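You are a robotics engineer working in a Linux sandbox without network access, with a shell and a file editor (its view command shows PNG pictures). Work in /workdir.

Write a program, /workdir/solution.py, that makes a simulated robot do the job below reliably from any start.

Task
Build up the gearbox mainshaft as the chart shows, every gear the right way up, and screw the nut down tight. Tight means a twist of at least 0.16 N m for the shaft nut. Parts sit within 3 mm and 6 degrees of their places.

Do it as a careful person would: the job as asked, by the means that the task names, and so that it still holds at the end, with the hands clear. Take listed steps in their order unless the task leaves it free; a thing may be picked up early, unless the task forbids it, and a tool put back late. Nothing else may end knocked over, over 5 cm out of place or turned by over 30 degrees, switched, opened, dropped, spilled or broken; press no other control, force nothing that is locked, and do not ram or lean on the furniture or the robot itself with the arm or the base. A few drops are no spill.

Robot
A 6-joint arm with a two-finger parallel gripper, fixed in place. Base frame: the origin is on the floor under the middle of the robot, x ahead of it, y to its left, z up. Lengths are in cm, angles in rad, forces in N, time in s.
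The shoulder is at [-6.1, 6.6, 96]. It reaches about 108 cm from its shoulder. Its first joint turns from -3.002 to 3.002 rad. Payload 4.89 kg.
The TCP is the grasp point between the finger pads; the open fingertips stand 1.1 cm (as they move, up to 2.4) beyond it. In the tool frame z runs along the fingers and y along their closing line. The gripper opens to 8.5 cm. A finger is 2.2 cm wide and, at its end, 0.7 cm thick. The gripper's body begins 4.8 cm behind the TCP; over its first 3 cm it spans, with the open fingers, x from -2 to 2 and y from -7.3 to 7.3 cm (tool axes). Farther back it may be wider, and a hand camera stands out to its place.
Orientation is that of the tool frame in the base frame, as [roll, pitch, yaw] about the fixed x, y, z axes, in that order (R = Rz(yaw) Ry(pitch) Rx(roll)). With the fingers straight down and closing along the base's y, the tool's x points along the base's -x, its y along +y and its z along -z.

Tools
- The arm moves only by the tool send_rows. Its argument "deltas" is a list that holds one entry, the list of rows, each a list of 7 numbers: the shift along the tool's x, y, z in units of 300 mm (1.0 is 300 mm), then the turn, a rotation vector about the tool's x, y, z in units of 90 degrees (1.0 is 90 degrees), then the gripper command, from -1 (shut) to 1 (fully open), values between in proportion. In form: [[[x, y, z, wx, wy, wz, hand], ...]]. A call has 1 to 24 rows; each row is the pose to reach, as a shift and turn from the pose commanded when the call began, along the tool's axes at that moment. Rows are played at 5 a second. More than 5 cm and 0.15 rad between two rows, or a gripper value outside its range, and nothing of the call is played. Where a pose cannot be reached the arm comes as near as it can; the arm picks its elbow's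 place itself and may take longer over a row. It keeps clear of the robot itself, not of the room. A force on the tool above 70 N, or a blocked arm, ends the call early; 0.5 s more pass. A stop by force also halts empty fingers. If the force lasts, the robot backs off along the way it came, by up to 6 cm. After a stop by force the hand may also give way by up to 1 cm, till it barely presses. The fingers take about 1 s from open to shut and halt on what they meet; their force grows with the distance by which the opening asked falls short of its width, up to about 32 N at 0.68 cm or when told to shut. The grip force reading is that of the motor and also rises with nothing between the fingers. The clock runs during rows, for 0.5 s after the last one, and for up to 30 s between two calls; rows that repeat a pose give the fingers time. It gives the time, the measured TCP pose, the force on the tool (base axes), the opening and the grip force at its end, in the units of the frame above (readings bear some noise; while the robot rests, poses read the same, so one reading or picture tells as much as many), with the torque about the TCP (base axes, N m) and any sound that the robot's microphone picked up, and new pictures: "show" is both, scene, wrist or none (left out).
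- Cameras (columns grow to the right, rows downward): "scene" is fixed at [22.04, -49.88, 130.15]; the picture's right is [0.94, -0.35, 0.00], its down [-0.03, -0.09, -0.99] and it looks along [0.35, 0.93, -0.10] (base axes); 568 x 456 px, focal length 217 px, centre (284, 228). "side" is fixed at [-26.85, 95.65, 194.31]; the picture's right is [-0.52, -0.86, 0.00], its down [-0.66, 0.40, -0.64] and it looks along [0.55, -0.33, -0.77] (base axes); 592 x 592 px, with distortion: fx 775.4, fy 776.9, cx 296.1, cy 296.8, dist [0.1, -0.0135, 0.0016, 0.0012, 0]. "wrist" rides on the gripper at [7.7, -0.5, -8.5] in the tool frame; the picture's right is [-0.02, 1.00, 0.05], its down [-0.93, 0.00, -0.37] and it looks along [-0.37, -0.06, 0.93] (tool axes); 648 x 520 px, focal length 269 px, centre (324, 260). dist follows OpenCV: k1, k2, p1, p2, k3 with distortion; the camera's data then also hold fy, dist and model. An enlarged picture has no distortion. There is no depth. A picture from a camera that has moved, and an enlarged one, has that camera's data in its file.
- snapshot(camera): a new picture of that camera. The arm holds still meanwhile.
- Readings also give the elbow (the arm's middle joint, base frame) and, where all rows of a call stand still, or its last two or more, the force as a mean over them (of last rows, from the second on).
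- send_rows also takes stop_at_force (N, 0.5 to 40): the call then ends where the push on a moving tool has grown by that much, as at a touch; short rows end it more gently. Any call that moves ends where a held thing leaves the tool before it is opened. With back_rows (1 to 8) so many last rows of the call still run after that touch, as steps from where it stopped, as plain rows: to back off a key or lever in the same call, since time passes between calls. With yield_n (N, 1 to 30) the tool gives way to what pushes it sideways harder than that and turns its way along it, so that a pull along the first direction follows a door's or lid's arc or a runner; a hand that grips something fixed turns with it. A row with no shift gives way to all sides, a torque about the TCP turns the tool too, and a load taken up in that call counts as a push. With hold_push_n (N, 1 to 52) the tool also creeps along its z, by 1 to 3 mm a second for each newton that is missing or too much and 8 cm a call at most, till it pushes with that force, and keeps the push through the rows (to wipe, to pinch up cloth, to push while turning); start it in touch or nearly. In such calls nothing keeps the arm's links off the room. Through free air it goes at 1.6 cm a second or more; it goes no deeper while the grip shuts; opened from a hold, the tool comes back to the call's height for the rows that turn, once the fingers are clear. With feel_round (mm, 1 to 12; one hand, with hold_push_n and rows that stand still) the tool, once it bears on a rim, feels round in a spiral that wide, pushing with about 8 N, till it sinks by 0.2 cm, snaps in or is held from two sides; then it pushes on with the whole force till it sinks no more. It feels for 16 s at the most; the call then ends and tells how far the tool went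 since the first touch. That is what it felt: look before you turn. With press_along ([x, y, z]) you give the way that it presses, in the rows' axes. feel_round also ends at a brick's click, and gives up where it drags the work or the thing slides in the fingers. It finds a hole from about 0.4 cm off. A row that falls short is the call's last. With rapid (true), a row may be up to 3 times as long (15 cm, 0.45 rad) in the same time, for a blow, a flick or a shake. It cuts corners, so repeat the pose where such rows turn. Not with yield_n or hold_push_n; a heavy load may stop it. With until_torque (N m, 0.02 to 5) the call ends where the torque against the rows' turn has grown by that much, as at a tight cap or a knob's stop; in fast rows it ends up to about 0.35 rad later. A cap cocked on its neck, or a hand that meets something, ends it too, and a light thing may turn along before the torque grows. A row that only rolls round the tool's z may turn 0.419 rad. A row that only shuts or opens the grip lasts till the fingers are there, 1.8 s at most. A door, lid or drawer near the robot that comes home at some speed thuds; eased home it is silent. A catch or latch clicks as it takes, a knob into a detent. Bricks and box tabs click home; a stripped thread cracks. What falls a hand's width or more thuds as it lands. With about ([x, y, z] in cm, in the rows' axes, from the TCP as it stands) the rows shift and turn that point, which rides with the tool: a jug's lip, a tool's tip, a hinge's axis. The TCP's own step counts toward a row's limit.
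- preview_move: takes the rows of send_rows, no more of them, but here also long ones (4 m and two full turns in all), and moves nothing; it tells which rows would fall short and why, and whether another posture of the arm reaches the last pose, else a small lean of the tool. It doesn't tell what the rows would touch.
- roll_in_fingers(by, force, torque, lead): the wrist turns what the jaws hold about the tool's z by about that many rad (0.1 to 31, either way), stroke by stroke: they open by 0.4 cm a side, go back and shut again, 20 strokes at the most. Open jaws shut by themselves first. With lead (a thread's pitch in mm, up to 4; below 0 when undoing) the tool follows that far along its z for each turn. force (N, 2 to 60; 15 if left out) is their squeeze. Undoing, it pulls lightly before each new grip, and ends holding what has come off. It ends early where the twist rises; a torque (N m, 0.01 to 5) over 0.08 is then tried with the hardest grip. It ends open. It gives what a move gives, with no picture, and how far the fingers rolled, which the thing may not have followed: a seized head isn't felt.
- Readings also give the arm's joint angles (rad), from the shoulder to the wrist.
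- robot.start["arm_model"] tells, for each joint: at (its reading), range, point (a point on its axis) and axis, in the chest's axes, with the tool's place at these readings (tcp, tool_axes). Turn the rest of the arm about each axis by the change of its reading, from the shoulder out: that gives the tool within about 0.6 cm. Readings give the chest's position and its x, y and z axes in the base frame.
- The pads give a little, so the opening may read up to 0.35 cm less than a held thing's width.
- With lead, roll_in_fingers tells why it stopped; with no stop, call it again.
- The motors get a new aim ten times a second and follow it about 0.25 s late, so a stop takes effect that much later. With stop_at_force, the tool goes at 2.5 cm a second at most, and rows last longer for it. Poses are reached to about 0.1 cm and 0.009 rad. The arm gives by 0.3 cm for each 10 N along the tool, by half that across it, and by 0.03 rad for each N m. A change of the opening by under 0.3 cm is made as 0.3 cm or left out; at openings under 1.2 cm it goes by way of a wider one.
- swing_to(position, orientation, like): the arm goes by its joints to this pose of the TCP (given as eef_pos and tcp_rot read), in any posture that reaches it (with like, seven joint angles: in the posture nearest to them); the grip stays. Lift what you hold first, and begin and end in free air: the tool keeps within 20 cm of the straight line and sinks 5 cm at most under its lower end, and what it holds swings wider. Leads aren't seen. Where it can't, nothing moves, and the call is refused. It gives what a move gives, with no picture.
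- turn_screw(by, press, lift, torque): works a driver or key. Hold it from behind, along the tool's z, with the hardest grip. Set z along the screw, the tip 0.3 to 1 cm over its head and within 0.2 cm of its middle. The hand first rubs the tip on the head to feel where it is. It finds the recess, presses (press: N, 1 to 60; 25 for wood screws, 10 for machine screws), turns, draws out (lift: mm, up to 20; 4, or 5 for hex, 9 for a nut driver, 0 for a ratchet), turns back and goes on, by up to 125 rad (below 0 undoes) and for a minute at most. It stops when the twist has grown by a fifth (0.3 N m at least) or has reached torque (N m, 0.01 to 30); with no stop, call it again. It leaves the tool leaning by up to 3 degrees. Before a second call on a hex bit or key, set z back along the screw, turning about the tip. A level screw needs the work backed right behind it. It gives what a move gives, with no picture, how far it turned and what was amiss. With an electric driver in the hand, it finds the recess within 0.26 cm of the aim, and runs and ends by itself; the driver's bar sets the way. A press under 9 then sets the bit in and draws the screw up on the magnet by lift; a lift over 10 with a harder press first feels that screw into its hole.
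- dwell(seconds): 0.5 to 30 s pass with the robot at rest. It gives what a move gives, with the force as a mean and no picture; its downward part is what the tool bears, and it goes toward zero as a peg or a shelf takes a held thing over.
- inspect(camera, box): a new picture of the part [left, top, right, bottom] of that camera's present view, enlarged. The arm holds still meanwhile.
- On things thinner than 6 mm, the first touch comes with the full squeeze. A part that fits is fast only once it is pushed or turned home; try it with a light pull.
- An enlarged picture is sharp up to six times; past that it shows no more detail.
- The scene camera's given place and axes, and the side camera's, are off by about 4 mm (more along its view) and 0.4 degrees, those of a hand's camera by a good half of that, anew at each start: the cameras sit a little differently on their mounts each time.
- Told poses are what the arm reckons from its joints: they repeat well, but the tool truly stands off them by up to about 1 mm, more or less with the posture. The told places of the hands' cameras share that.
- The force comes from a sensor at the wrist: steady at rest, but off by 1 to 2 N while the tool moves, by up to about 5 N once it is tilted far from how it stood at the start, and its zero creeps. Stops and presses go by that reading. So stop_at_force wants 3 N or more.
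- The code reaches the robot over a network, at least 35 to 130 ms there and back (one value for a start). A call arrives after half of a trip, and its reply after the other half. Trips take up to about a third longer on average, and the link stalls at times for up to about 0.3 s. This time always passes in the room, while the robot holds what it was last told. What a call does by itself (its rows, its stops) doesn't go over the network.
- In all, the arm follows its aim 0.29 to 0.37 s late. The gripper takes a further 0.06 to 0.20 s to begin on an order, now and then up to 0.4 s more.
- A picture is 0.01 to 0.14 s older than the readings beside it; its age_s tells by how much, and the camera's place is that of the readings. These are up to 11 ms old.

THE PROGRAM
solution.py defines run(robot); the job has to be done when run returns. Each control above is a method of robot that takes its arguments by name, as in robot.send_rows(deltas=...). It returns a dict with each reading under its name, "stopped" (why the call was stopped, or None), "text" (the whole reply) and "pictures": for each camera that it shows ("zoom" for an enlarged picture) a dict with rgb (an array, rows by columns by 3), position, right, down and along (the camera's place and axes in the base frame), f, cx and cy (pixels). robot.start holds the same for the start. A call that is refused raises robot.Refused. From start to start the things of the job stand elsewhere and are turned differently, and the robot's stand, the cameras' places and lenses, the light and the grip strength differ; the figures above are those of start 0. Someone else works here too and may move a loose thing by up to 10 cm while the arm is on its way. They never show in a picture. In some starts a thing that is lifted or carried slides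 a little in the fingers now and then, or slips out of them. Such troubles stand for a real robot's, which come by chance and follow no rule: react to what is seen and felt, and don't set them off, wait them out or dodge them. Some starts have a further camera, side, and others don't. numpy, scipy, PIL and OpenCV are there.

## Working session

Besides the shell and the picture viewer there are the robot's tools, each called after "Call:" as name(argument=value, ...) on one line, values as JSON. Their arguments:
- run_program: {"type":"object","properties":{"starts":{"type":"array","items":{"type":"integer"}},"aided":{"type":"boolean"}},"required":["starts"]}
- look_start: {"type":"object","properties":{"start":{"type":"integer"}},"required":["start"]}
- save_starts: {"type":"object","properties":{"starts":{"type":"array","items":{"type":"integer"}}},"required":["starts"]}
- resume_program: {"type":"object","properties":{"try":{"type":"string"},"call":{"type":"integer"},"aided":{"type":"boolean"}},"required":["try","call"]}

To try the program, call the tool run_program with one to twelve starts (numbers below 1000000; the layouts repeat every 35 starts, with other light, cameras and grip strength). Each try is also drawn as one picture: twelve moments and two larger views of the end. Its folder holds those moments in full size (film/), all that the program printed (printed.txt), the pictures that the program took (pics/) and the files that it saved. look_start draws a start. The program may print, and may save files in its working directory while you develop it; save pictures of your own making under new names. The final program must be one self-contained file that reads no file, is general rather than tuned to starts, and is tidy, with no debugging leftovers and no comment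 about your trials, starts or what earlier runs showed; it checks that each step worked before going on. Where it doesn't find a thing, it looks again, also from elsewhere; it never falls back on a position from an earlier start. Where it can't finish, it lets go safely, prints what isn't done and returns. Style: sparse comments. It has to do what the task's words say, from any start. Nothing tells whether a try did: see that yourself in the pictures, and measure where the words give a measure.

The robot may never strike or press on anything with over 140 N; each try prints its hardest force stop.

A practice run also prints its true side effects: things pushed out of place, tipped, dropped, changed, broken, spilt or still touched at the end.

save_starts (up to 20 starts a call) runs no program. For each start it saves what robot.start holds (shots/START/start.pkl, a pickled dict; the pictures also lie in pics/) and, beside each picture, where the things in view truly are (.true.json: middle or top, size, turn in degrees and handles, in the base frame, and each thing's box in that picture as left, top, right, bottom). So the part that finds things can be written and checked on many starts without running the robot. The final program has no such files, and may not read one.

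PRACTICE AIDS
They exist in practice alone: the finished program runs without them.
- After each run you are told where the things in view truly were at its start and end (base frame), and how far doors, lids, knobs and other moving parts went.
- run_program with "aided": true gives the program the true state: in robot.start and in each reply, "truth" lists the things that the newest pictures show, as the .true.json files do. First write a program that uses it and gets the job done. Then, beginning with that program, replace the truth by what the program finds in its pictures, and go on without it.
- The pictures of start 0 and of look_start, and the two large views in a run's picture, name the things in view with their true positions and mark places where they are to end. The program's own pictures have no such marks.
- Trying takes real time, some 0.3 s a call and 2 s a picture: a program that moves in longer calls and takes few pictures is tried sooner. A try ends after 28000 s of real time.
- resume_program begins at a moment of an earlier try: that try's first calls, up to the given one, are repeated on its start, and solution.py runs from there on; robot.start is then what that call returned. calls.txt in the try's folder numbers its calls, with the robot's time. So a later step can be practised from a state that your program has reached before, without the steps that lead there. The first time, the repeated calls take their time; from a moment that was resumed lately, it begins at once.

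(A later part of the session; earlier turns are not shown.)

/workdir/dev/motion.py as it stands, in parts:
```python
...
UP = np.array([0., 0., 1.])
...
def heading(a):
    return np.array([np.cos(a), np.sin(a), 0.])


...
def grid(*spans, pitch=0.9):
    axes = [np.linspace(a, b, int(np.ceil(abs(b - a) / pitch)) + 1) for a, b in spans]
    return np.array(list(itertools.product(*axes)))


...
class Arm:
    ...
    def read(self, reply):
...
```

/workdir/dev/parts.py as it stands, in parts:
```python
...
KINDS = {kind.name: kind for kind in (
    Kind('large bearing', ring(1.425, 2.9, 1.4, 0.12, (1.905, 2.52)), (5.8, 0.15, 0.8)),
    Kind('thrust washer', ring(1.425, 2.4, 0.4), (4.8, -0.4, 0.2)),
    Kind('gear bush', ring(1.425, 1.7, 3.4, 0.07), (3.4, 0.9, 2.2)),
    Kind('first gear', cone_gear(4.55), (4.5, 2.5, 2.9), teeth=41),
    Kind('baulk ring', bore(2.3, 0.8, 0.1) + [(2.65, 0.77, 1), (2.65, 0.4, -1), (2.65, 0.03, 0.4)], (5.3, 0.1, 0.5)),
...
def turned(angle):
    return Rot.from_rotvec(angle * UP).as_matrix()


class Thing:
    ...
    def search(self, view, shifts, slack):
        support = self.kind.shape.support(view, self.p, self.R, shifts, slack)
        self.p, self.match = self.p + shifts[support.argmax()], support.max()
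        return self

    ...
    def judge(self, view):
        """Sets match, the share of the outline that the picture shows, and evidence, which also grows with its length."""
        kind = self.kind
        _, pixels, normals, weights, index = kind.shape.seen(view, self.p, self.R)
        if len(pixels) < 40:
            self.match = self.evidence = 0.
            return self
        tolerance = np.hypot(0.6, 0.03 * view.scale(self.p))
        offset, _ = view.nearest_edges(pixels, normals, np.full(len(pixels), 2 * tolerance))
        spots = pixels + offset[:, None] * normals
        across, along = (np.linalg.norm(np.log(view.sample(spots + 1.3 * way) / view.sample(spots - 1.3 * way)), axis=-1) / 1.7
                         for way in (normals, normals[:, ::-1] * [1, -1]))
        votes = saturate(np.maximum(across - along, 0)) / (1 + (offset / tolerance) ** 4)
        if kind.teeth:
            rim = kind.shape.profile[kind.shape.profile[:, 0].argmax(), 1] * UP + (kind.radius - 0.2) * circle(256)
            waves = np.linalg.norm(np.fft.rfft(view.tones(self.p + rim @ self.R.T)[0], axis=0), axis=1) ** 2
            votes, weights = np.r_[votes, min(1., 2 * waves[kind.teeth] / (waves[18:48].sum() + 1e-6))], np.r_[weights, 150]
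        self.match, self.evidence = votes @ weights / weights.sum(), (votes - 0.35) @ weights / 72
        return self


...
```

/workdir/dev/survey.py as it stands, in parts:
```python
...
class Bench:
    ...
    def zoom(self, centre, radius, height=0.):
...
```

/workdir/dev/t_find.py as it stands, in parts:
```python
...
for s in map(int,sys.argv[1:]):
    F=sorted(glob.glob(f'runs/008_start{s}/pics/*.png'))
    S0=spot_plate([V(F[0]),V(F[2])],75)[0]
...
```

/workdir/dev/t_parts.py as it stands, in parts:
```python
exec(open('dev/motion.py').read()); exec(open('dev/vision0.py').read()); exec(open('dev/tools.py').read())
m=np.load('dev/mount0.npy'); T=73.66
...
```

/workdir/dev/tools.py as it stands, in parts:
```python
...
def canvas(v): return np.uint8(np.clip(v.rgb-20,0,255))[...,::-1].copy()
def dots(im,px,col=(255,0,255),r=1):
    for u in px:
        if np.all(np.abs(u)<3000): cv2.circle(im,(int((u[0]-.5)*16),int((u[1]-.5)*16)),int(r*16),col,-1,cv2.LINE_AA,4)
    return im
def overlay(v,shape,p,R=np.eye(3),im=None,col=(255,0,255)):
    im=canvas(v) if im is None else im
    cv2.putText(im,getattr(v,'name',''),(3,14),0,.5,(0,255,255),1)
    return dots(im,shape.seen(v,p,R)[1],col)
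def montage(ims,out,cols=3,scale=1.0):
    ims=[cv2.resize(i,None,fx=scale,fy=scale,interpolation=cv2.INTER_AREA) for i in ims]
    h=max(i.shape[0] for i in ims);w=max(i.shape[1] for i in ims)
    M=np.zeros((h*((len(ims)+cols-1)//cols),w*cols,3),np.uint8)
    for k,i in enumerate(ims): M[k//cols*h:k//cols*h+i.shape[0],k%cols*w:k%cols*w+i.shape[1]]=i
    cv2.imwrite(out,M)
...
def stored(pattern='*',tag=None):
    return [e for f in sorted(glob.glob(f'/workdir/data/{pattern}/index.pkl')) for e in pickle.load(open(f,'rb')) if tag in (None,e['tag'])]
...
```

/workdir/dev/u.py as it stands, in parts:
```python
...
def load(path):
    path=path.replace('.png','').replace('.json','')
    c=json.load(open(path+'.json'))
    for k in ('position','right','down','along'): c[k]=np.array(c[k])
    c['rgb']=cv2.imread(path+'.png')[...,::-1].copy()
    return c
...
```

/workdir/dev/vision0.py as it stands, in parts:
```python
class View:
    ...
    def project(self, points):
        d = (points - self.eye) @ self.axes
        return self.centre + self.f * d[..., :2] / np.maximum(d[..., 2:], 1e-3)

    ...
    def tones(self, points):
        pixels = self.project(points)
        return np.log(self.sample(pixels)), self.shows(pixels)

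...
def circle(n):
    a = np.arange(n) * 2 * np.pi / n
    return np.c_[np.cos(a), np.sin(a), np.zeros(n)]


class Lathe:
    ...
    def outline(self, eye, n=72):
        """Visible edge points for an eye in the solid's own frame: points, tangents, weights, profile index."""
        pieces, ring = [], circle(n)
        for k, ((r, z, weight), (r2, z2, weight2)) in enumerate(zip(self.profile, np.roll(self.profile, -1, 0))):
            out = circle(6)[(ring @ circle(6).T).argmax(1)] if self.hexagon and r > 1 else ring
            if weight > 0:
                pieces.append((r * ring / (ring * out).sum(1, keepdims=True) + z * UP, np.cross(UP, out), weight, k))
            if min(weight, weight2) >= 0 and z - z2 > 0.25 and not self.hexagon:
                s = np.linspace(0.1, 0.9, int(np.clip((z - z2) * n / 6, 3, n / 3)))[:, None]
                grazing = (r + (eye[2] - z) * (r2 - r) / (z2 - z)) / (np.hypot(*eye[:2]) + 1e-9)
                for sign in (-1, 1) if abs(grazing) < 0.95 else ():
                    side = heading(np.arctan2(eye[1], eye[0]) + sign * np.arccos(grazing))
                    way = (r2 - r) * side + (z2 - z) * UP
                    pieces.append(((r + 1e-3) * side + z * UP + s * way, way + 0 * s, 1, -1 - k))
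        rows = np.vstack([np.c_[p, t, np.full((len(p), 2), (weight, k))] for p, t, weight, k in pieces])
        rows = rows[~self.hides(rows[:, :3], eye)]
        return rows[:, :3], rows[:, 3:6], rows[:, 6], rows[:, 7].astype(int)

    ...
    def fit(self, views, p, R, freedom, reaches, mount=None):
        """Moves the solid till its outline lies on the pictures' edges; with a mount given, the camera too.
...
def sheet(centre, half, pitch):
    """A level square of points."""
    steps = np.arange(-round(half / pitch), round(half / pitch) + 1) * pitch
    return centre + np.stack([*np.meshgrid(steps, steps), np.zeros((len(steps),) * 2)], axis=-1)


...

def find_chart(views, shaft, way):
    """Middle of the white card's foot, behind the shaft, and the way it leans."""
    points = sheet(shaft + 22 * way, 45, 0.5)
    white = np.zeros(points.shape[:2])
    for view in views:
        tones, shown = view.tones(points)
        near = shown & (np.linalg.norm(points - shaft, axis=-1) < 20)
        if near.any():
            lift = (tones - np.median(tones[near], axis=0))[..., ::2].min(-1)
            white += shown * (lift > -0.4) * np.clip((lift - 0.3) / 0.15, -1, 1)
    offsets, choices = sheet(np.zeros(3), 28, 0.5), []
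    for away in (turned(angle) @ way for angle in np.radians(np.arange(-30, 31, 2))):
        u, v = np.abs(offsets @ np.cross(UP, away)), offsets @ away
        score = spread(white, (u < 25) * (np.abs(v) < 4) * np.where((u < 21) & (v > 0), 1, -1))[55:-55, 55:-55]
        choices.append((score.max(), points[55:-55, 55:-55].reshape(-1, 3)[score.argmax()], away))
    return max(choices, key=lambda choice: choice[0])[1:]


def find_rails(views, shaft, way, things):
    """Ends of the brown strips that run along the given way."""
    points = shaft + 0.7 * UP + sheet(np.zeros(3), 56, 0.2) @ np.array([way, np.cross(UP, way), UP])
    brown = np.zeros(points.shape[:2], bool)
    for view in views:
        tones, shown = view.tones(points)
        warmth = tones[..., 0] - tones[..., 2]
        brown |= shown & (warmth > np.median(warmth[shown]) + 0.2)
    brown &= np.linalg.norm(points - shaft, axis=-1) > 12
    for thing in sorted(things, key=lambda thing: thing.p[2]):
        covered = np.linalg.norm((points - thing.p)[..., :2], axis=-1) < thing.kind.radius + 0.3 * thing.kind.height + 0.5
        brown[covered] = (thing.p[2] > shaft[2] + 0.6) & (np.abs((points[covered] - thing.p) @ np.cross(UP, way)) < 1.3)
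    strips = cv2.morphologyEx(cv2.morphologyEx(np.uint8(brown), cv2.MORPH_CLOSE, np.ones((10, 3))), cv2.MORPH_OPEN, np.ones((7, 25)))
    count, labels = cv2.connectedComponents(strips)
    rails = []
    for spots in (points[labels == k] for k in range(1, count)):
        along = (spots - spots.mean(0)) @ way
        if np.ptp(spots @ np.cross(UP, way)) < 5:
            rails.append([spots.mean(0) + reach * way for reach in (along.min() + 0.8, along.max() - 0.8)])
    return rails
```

```bash
cd /workdir; grep -v note runs/011_start27/log.txt | cut -c1-420
```

```text
  35.6 fit_shaft 0.69
  35.6 find_chart [93.73 38.63 73.56] rel [18.71  9.51] angle 28
  35.6 measure_shaft True [76.421, 26.754, 73.561] [0.9914, 0.1305, 0.0] [-0.12299, 0.06617, -0.235, 0.00189, -0.00623, 0.00383]
  42.8 travel err [-0.15  0.05  0.49] mrad [-1.12 -0.21  1.24] F [ 1.   -0.74 -0.92]
  44.2 last 2.00 err [-0.03  0.13 -0.01] mrad [-1.12 -0.21 -0.76] F [ 1.3 -0.8 -0.9]
  45.5 last 2.00 err [-0.02  0.22  0.29] mrad [-1.12 -0.21 -0.76] F [ 1.4 -0.7 -0.7]
  46.9 last 1.00 err [0.1  0.3  0.59] mrad [-1.12 -0.21 -0.76] F [ 1.  -0.8 -0.2]
  48.4 last 1.00 err [-0.29  0.38  0.09] mrad [-1.12 -0.21 -0.76] F [ 1.2 -0.7 -0.9]
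  49.7 last 0.50 err [-0.21  0.26  0.69] mrad [-1.12 -0.21 -0.76] F [ 1.  -1.2 -0.5]
  51.1 last 0.50 err [-0.15  0.05  0.39] mrad [-1.12 -0.21 -0.76] F [ 1.4 -0.8 -0.5]
  52.5 last 0.30 err [-0.03  0.13  0.59] mrad [-1.12 -0.21 -0.76] F [ 1.  -0.6 -0.8]
  53.8 last 0.30 err [-0.09 -0.17  0.59] mrad [-1.12 -0.21 -0.76] F [ 1.5 -1.  -0.8]
  55.1 last 0.22 err [-0.01 -0.29  0.29] mrad [-1.12 -0.21 -0.76] F [ 1.1 -1.2 -0.3]
  56.5 last 0.22 err [0.2  0.29 0.39] mrad [-1.12 -0.21 -0.76] F [ 1.5 -0.8 -0.8]
  57.9 last 0.15 err [0.41 0.35 0.49] mrad [-1.12 -0.21 -0.76] F [ 1.4 -0.9 -0.5]
  59.2 last 0.15 err [0.28 0.17 0.19] mrad [-1.12 -0.21 -0.76] F [ 1.7 -0.7 -0.6]
  61.0 rest 0 err [0.12 0.4  0.59] mrad [-1.12 -0.21 -0.76] F [ 0.9 -1.5 -0.4]
  62.9 rest 1 err [0.2  0.29 0.59] mrad [-1.12 -0.21 -0.76] F [ 1.  -1.  -0.5]
  65.1 rest 2 err [-0.07 -0.07  0.29] mrad [-1.12 -0.21 -0.76] F [ 0.92 -0.75 -0.48]
  66.0 creep err [-0.47 -0.05  0.39] mrad [-1.12 -0.21 -0.76] F [ 0.8 -0.7 -0.3]
  67.0 creep err [-0.67 -0.07  0.39] mrad [-1.12 -0.21 -0.76] F [ 0.9 -0.9 -0.3]
  67.9 creep err [-0.09  0.27  0.39] mrad [-1.12 -0.21 -0.76] F [ 0.7 -1.  -0.4]
  68.9 creep err [-0.39  0.27  0.39] mrad [-1.12 -0.21 -0.76] F [ 0.8 -0.6 -0.6]
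  69.8 creep err [-0.59  0.26  0.39] mrad [-1.12 -0.21 -0.76] F [ 0.6 -1.  -0.5]
  70.8 creep err [-0.22 -0.48  0.29] mrad [-1.12 -0.21 -0.76] F [ 0.7 -0.8  0. ]
  71.8 creep err [-0.5  -0.38  0.29] mrad [-1.12 -0.21 -0.76] F [ 0.8 -1.  -0.1]
  72.7 creep err [-0.8  -0.38  0.29] mrad [-1.12 -0.21 -0.76] F [ 0.9 -0.6 -0.3]
  73.8 hop err [0.03 0.46 0.39] mrad [-1.12 -0.21 -0.76] F [ 0.8 -1.  -0.5]
  75.0 hop err [-0.19  0.35  0.69] mrad [-1.12 -0.21 -0.76] F [ 1.1 -1.3 -1. ]
  76.2 hop err [-0.49  0.35  0.39] mrad [-1.12 -0.21 -0.76] F [ 1.  -1.1 -0.6]
  77.3 hop err [-0.15 -0.08  0.69] mrad [-1.12 -0.21 -0.76] F [ 0.8 -1.  -0.9]
  78.5 hop err [-0.43  0.02  0.49] mrad [-1.12 -0.21 -0.76] F [ 0.9 -0.8 -0.7]
 110.0   grasp lean 0 turn -27 free 7.09 shaft 5.09 of 6
 116.2   look [-0.04  0.02  0.  ] m 0.88 free z [-0.07  0.04  0.08] m 0.88 
 122.5    down | F [0.6 0.4 0.1] T [-0.06, 0.07, 0.01] w 3.91 g 0.1
 124.2    shut | F [0.2 0.  0.1] T [0.01, 0.04, 0.01] w 2.71 g 31.5
 124.2   in hand [-0.    0.04  0.12] tilt -0.4 m 0.53 
 126.1    lifted | F [ 0.2 -0.1 -0.9] T [0.02, 0.02, 0.0] w 2.71 g 32.1
 132.1    above foot [-0.01  0.05 28.81] yaw 0.00 | F [ 0.2  0.1 -0.4] T [0.01, -0.02, 0.02] w 2.71 g 31.6
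 132.1   in hand [-0.01  0.02  0.12] tilt -0.6 m 0.57 
 132.1 CALL HERE
 133.8    centred foot [ 0.03 -0.03 28.32] yaw 0.00 | F [ 0.2  0.1 -0.1] T [-0.01, 0.03, 0.0] w 2.71 g 31.5
 133.8   in hand [-0.02  0.03  0.11] tilt -0.6 m 0.57 
 137.7    touch foot [-0.03 -0.02 26.87] yaw 0.00 | F [0.4 0.2 0.9] T [0.0, 0.1, 0.01] w 2.69 g 31.4 stopped in row 16: the force on the tool changed by as much as was asked; the commanded pose now lies on the row's line, as far along as the tool got
 137.7   in hand [-0.    0.01  0.09] tilt -0.3 m 0.51 
 181.2    rolled foot [-0.02 -0.04 26.54] yaw 2.57 | F [0.3 0.1 0.3] T [-0.01, 0.06, 0.01] w 4.13 g 0.0 fingers rolled: 12.008 strokes: 5
 181.2 
 233.6    rolled foot [-0.01 -0.04 26.18] yaw 1.99 | F [0.2 0.3 0.2] T [-0.03, 0.01, 0.02] w 4.13 g 0.1 fingers rolled: 12.008 strokes: 5
 233.6 
 287.1    rolled foot [ 0.02 -0.14 25.96] yaw 1.42 | F [-0.1 -0.   0.5] T [-0.05, -0.02, 0.0] w 4.13 g 0.1 fingers rolled: 12.008 strokes: 5
 287.1 
 312.1    rolled foot [-0.03 -0.02 25.93] yaw 0.02 | F [-0.4 -0.   0.3] T [0.05, -0.05, 0.0] w 4.13 g 0.1 fingers rolled: 1.379 strokes: 3 stopped: the twist at the wrist rose to the torque asked for
 312.1 
 325.1    rolled foot [-0.02 -0.03 25.95] yaw 0.01 | F [-0.2 -0.   0.2] T [0.02, 0.02, 0.01] w 4.13 g 0.0 fingers rolled: 0.0 strokes: 2 stopped: the twist at the wrist rose to the torque asked for
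 325.1 
 337.6    rolled foot [-0.02 -0.02 25.97] yaw 0.00 | F [-0.   0.2  0.6] T [-0.03, -0.01, 0.0] w 4.13 g 0.1 fingers rolled: 0.0 strokes: 2 stopped: the twist at the wrist rose to the torque asked for
 337.6 
 350.9    rolled foot [-0.01 -0.02 25.98] yaw 0.00 | F [0.1 0.  0.3] T [-0.02, -0.03, 0.0] w 4.13 g 0.1 fingers rolled: 0.0 strokes: 2 stopped: the twist at the wrist rose to the torque asked for
 350.9 
 363.7    rolled foot [ 0.02 -0.03 25.98] yaw 0.00 | F [0.  0.  0.6] T [0.0, 0.04, 0.0] w 4.13 g 0.0 fingers rolled: 0.0 strokes: 2 stopped: the twist at the wrist rose to the torque asked for
 363.7 
```

```bash
cd /workdir && cat > /tmp/t.py <<'E'
for f in ('motion','vision0','parts','tools'): exec(open(f'/workdir/dev/{f}.py').read())
S=np.array([76.421, 26.754, 73.561]); m=np.array([-0.12299, 0.06617, -0.235, 0.00189, -0.00623, 0.00383])
fs=sorted(glob.glob('runs/011_start27/pics/*zoom.png'))[-10:-4]; ims=[]; K=KINDS['shaft nut']
for f in fs:
    v=V(f,m)
    T=[Thing(K,S+26*UP,turned(a)).search(v,np.arange(-1,3,.04)[:,None]*UP,.04) for a in np.radians(np.arange(0,60,5))]
    t=max(T,key=lambda t:t.match); t.fit(v,[.01,.01,.3,0,0,1],(.1,.07,.05,.04)); print(t.p-S,t.match,np.degrees(np.arctan2(t.R[1,0],t.R[0,0])))
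    ims.append(overlay(v,K.shape,t.p,t.R))
montage(ims,'pics/nut.png',3,.7)
E
python3 /tmp/t.py
```

```text
[-0.   -0.   28.42] 0.8424225646991866 40.80435677925957
[-0.   -0.   26.91] 0.7946947142995661 40.618726310281424
[ 0.01 -0.01 26.63] 0.6729940226378682 13.215296575358959
[ 0.01 -0.   26.34] 0.6595793832822189 46.3628619689927
[ 0.01  0.   26.06] 0.6875162659018123 18.695725099110877
[-0.   -0.   26.02] 0.7105691730568243 40.55777079460378
```

View /workdir/pics/nut.png

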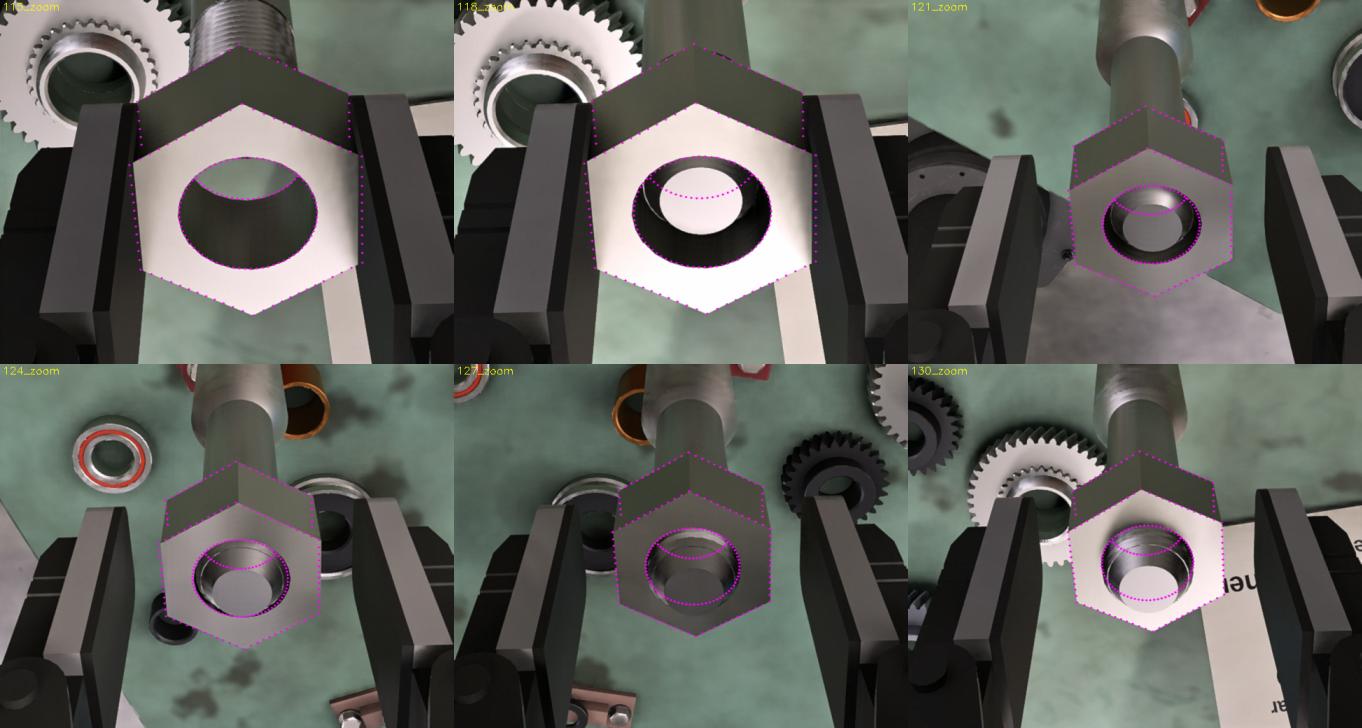

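```bash
cd /workdir && ls -d runs/*/pics | tr '\n' ' '; cat > dev/t_chart.py <<'E'
for f in ('motion','vision0','parts','tools'): exec(open(f'/workdir/dev/{f}.py').read())
import os,shutil
for d in sorted(glob.glob('/workdir/runs/0*/')):
    o='/workdir/data/chart/'+d.split('/')[-2].split('_')[1]
    if os.path.exists(o) or not os.path.exists(d+'pics') or not os.path.exists(d+'log.txt'): continue
    L=open(d+'log.txt').read(); m=re.search(r'measure_shaft True (\[.*?\]) (\[.*?\]) (\[.*?\])',L)
    if not m or 'failed' in L: continue
    fs=[f for f in sorted(glob.glob(d+'pics/*.png'),key=lambda f:int(f.split('/')[-1].split('_')[0])) if '/000_' not in f]
    z=[k for k,f in enumerate(fs) if 'zoom' in f and 'wrist' in fs[k-1]][:8]
    if len(z)<6: continue
    os.makedirs(o)
    for f in [fs[0]]+[fs[k-1] for k in z]: shutil.copy(f,o); shutil.copy(f[:-3]+'json',o)
    json.dump([json.loads(m[k]) for k in (1,2,3)],open(o+'/cal.txt','w'))
ims=[]
for o in sorted(glob.glob('/workdir/data/chart/*'),key=os.path.getmtime)[int(sys.argv[1]):][:16]:
    S,way,mount=map(np.array,json.load(open(o+'/cal.txt')))
    vs=[V(f,mount) for f in sorted(glob.glob(o+'/*.png'))]
    t=time.time(); foot,away=find_chart(vs[1:],S,way); ac=np.cross(UP,away); up=.49*away+.87*UP
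    print(o[19:],np.array([way,np.cross(UP,way)])@(foot-S),'%.0f'%np.degrees(np.arcsin(np.cross(way,away)[2])),'%.1f'%(time.time()-t))
    P=np.vstack([np.linspace(foot-21*ac,foot+21*ac,40),np.linspace(foot-21*ac,foot-21*ac+30*up,30),np.linspace(foot+21*ac,foot+21*ac+30*up,30),np.linspace(foot-21*ac,foot+21*ac,40)+30*up])
    for v in (vs[0],vs[-2])[:int(sys.argv[2])]:
        im=dots(canvas(v),v.project(P),r=2); cv2.putText(im,o[19:],(3,20),0,.8,(0,255,255),2); ims.append(im)
montage(ims,'/workdir/pics/chart.png',4,.55)
E
python3 dev/t_chart.py 0 2
```

```text
runs/003_start0/pics runs/008_start0/pics runs/008_start15/pics runs/008_start16/pics runs/008_start20/pics runs/008_start3/pics runs/008_start9/pics runs/009_start1/pics runs/009_start15/pics runs/009_start26/pics runs/009_start27/pics runs/009_start33/pics runs/009_start9/pics runs/010_start0/pics runs/010_start1/pics runs/010_start27/pics runs/010_start9/pics runs/011_start27/pics /start1 [22.19 17.5 ] -2 0.1
/start33 [20.83  6.87] 6 0.1
/start9 [16.45  5.78] 0 0.1
/start0 [20.93  9.54] 6 0.1
/start27 [16.92 11.26] 4 0.1
```

View /workdir/pics/chart.png

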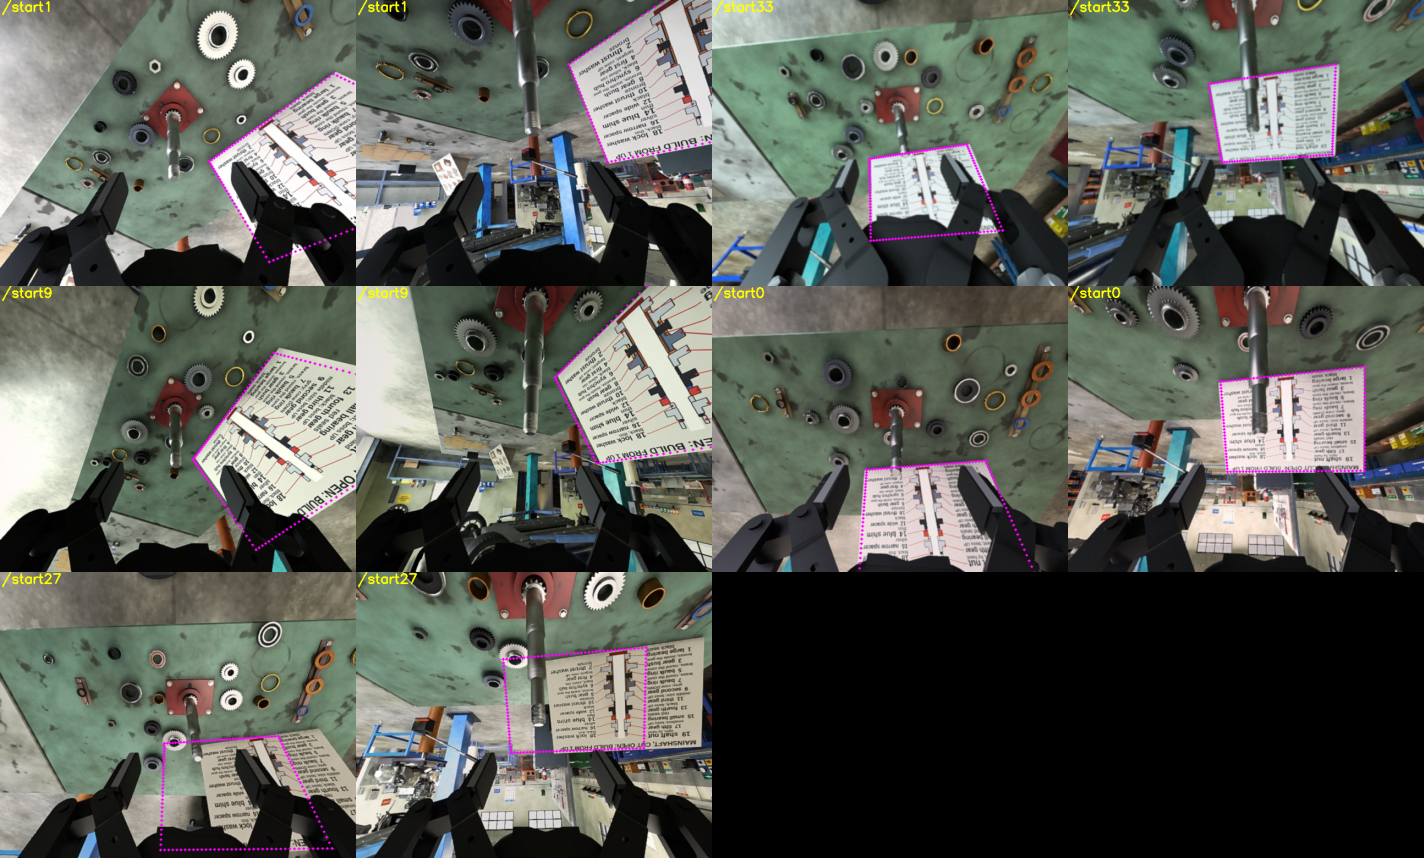

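```bash
cd /workdir && python3 - <<'E'
p='dev/vision0.py'; s=open(p).read()
a=s.index('def find_chart'); b=s.index('def find_rails')
s=s[:a]+'''def find_chart(views, shaft, way):
    """Middle of the white card's foot, behind the shaft, and the way it leans."""
    corners = np.array([(-21, 0), (21, 0), (21, 30), (-21, 30), (-21, 0)])
    rim = np.vstack([np.linspace(a, b, 12)[1:-1] for a, b in zip(corners, corners[1:])])
    inward = np.repeat([(0, 1), (-1, 0), (0, -1), (1, 0)], 10, axis=0)

    def place(feet, away, slack):
        face, score = np.array([np.cross(UP, away), 0.49 * away + 0.87 * UP]), 0
        for view in views:
            (inner, shown), (outer, _) = (view.tones(feet[:, None] + (rim + step * inward) @ face) for step in (slack, -slack))
            score += (shown * np.clip((inner - outer)[..., ::2].mean(-1) / 0.2, -1, 1)).sum(1)
        return score.max(), feet[score.argmax()], away

    foot, away = shaft + 22 * way, way
    for half, pitch, turn, slack in ((36, 0.8, 24, 0.7), (2, 0.2, 4, 0.35)):
        feet = sheet(foot, half, pitch).reshape(-1, 3)
        feet = feet[np.abs((feet - foot) @ way) < 14]
        _, foot, away = max((place(feet, turned(angle) @ away, slack) for angle in np.radians(np.linspace(-turn, turn, 17))),
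                            key=lambda choice: choice[0])
    return foot, away


'''+s[b:]
open(p,'w').write(s)
E
python3 dev/t_chart.py 0 2
```

```text
/start1 [22.11 17.56] -1 4.1
/start33 [20.91  7.72] 6 3.6
/start9 [16.49  7.13] 0 3.8
/start0 [21.    8.91] 6 3.5
/start27 [15.68 24.03] 10 3.1
```

View /workdir/pics/chart.png

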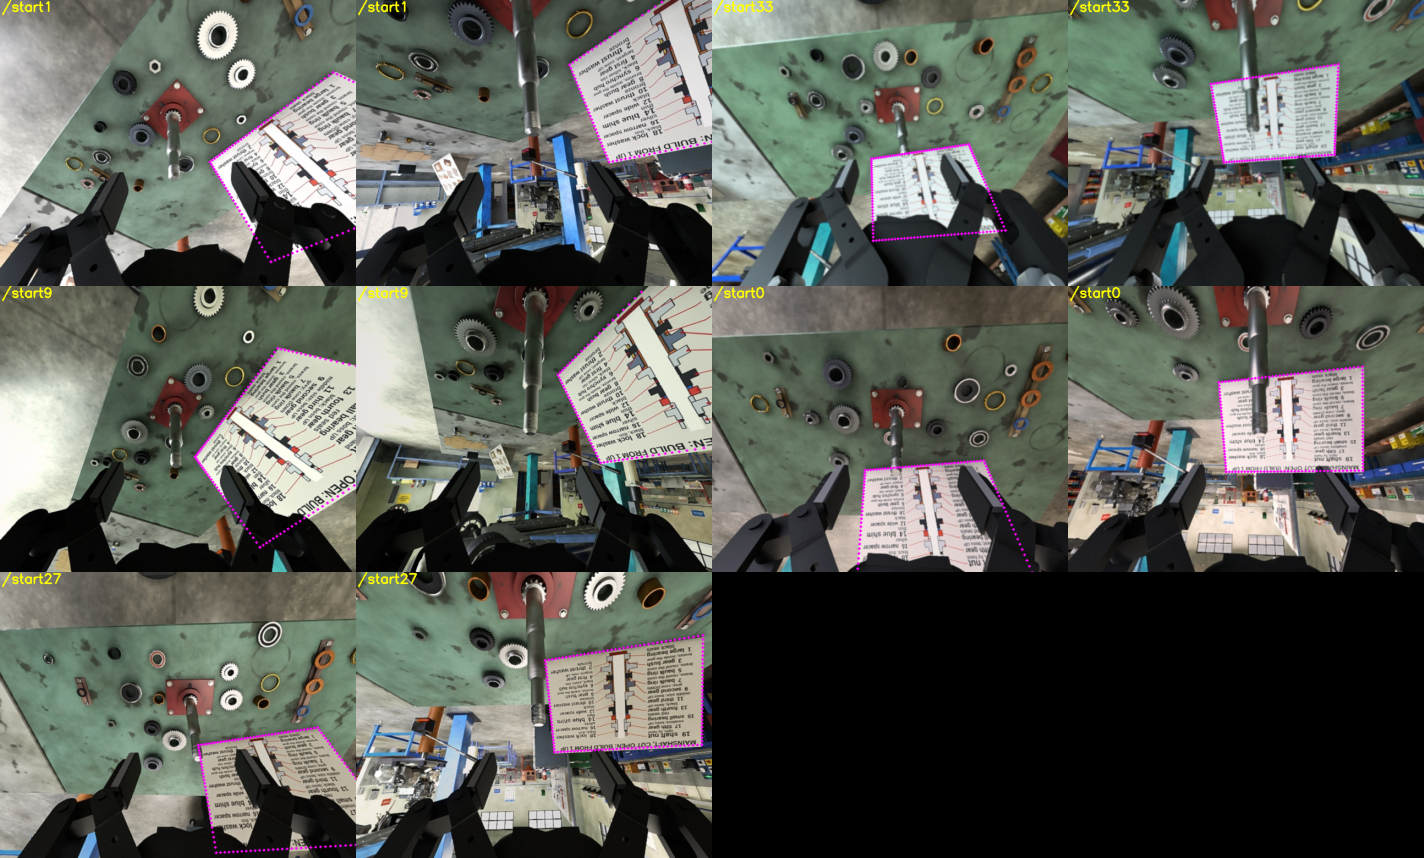

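```bash
cd /workdir && python3 - <<'E'
p='dev/parts.py'; s=open(p).read()
s=s.replace("        if kind.teeth:\n            rim","        if kind.teeth and (view.eye - self.p) @ self.R[:, 2] > 15:\n            rim")
s+='''

def find_held(view, kind, foot, azimuth):
    """The part between the pads, where it may have slid and tilted; its x runs along the azimuth."""
    axes, pivot = turned(azimuth), kind.grip[2] * UP
    shifts = (grid((-0.4, 0.4), (0, 0), (-0.8, 0.8), pitch=0.04) * [2, 1, 1]) @ axes.T
    things = []
    for tilt in np.radians(np.arange(-30, 31, 1.5)):
        R = axes @ Rot.from_rotvec([0, tilt, 0]).as_matrix()
        things.append(Thing(kind, foot + pivot - R @ pivot, R).search(view, shifts, 0.03))

    def merit(thing):
        return thing.match - 0.1 * np.linalg.norm(thing.p - foot) - 0.3 * abs(thing.R[2, 0])

    things = sorted(things, key=merit)[-8:] + [Thing(kind, foot, axes)]
    return max((thing.fit(view, [0.2, 0.05, 0.2, 0, 0.05, 0], (0.15, 0.1, 0.07, 0.05, 0.04, 0.03)) for thing in things), key=merit)
'''
open(p,'w').write(s)
p='dev/vision0.py'; s=open(p).read()
s=s.replace("out = circle(6)[(ring @ circle(6).T).argmax(1)] if self.hexagon and r > 1 else ring","out = flats[(ring @ flats.T).argmax(1)] if self.hexagon and r > 1 else ring")
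s=s.replace("pieces, ring = [], circle(n)","pieces, ring, flats = [], circle(n), circle(12)[1::2]")
open(p,'w').write(s)
E
cat > dev/t_held.py <<'E'
for f in ('motion','vision0','parts','tools'): exec(open(f'/workdir/dev/{f}.py').read())
rng=np.random.default_rng(1)
for e in stored(sys.argv[1],'hand'):
    name,foot,az=e['data']
    if foot[2]<78 : continue
    v=EV(e); k=KINDS[name]; out=[]
    t0=time.time()
    for j in range(4):
        d=(j>0)*turned(az)@(rng.uniform(-.5,.5,3)*[1,0,1])
        t=find_held(v,k,foot+d,az); out.append(np.r_[(t.p-foot)@turned(az),np.degrees(t.R[:,2]@heading(az)),t.match])
    out=np.array(out); bad=np.abs(out-out[0]).max(0)
    print(v.name[4:],name.ljust(14),out[0],('SPREAD %s'%bad[[0,2,3]]) if bad[0]>.06 or bad[2]>.06 or bad[3]>1.5 else '')
print((time.time()-t0)/4)
E
python3 dev/t_held.py '010*'
```

```text
start0 104 large bearing  [-0.02  0.01 -0.07 -0.14  0.84] 
start0 176 thrust washer  [-0.33 -0.   -0.04 -2.66  0.81] 
start0 194 thrust washer  [  0.21   0.02   0.84 -24.33   0.54] SPREAD [0.1  0.01 0.47]
start0 201 thrust washer  [  0.39  -0.02   0.74 -17.94   0.45] SPREAD [0.33 0.13 3.6 ]
start0 206 thrust washer  [  0.41  -0.01   0.74 -17.72   0.45] SPREAD [0.3  0.14 3.69]
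start0 210 thrust washer  [  0.31  -0.01   0.75 -18.3    0.45] SPREAD [ 0.09  1.3  30.23]
start0 214 thrust washer  [  0.37  -0.     0.73 -16.98   0.47] SPREAD [ 0.31  1.26 29.79]
start1 281 large bearing  [-0.05 -0.03  0.03  0.29  0.84] 
start1 354 thrust washer  [-0.02 -0.02  0.07 -0.16  0.82] SPREAD [0.16 0.03 0.23]
start1 417 gear bush      [-0.07  0.01  0.04  0.17  0.85] 
start1 479 first gear     [-0.02 -0.01 -0.48  0.98  0.8 ] 
start1 511 first gear     [-0.02 -0.01 -0.49  0.25  0.58] 
start1 516 first gear     [ 0.05 -0.01 -0.5  -0.07  0.57] 
start1 520 first gear     [-0.03 -0.03 -0.49  0.18  0.58] SPREAD [0.08 0.15 2.71]
start1 524 first gear     [ 0.03 -0.   -0.48  0.08  0.57] 
start27 118 large bearing  [ 0.02 -0.   -0.02 -0.97  0.8 ] 
start27 156 large bearing  [-0.1   0.01 -0.23  7.69  0.72] SPREAD [0.08 0.01 0.01]
start27 197 thrust washer  [ 0.01 -0.01 -0.01  0.06  0.79] 
start27 261 gear bush      [-0.02  0.01  0.09 -0.33  0.86] 
start27 324 first gear     [ 0.06  0.05 -0.05 -0.03  0.79] SPREAD [0.14 0.02 0.17]
start27 386 baulk ring     [-0.09  0.03  0.05  0.2   0.85] 
start27 449 synchro hub    [-0.04  0.01  0.02  0.5   0.88] 
start27 511 baulk ring     [-0.12  0.02 -0.05  0.09  0.8 ] 
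start27 562 gear bush      [ 0.04  0.02  0.13 -0.05  0.87] 
start27 625 second gear    [ 0.11  0.   -0.06 -1.09  0.75] 
start27 685 thrust washer  [-0.04  0.03 -0.08 -0.4   0.87] 
start27 743 third gear     [ 0.06  0.04  0.06 -0.11  0.79] SPREAD [0.27 0.03 9.15]
start27 813 wide spacer    [ 0.03  0.03  0.1  -0.38  0.82] 
start27 873 fourth gear    [ 0.07 -0.01 -0.03 -0.45  0.9 ] 
start27 930 blue shim      [-0.03  0.04 -0.06  0.16  0.86] SPREAD [0.19 0.08 0.44]
start27 983 small bearing  [-0.05  0.04  0.07  0.09  0.86] 
start27 1053 narrow spacer  [ 0.09  0.02  0.03 -0.3   0.89] 
start27 1092 fifth gear     [-0.05  0.   -0.01  0.07  0.92] 
start27 1132 lock washer    [0.04 0.03 0.02 0.32 0.87] 
start9 101 large bearing  [ 0.02  0.01 -0.04 -0.27  0.81] 
start9 176 thrust washer  [-0.08 -0.02 -0.01  0.26  0.86] 
start9 241 gear bush      [-0.04  0.01  0.02 -0.7   0.88] 
start9 300 first gear     [ 0.06 -0.   -0.14 -0.37  0.7 ] SPREAD [0.11 0.02 0.13]
start9 366 baulk ring     [-0.06 -0.02  0.05 -0.1   0.82] 
0.658403217792511
```

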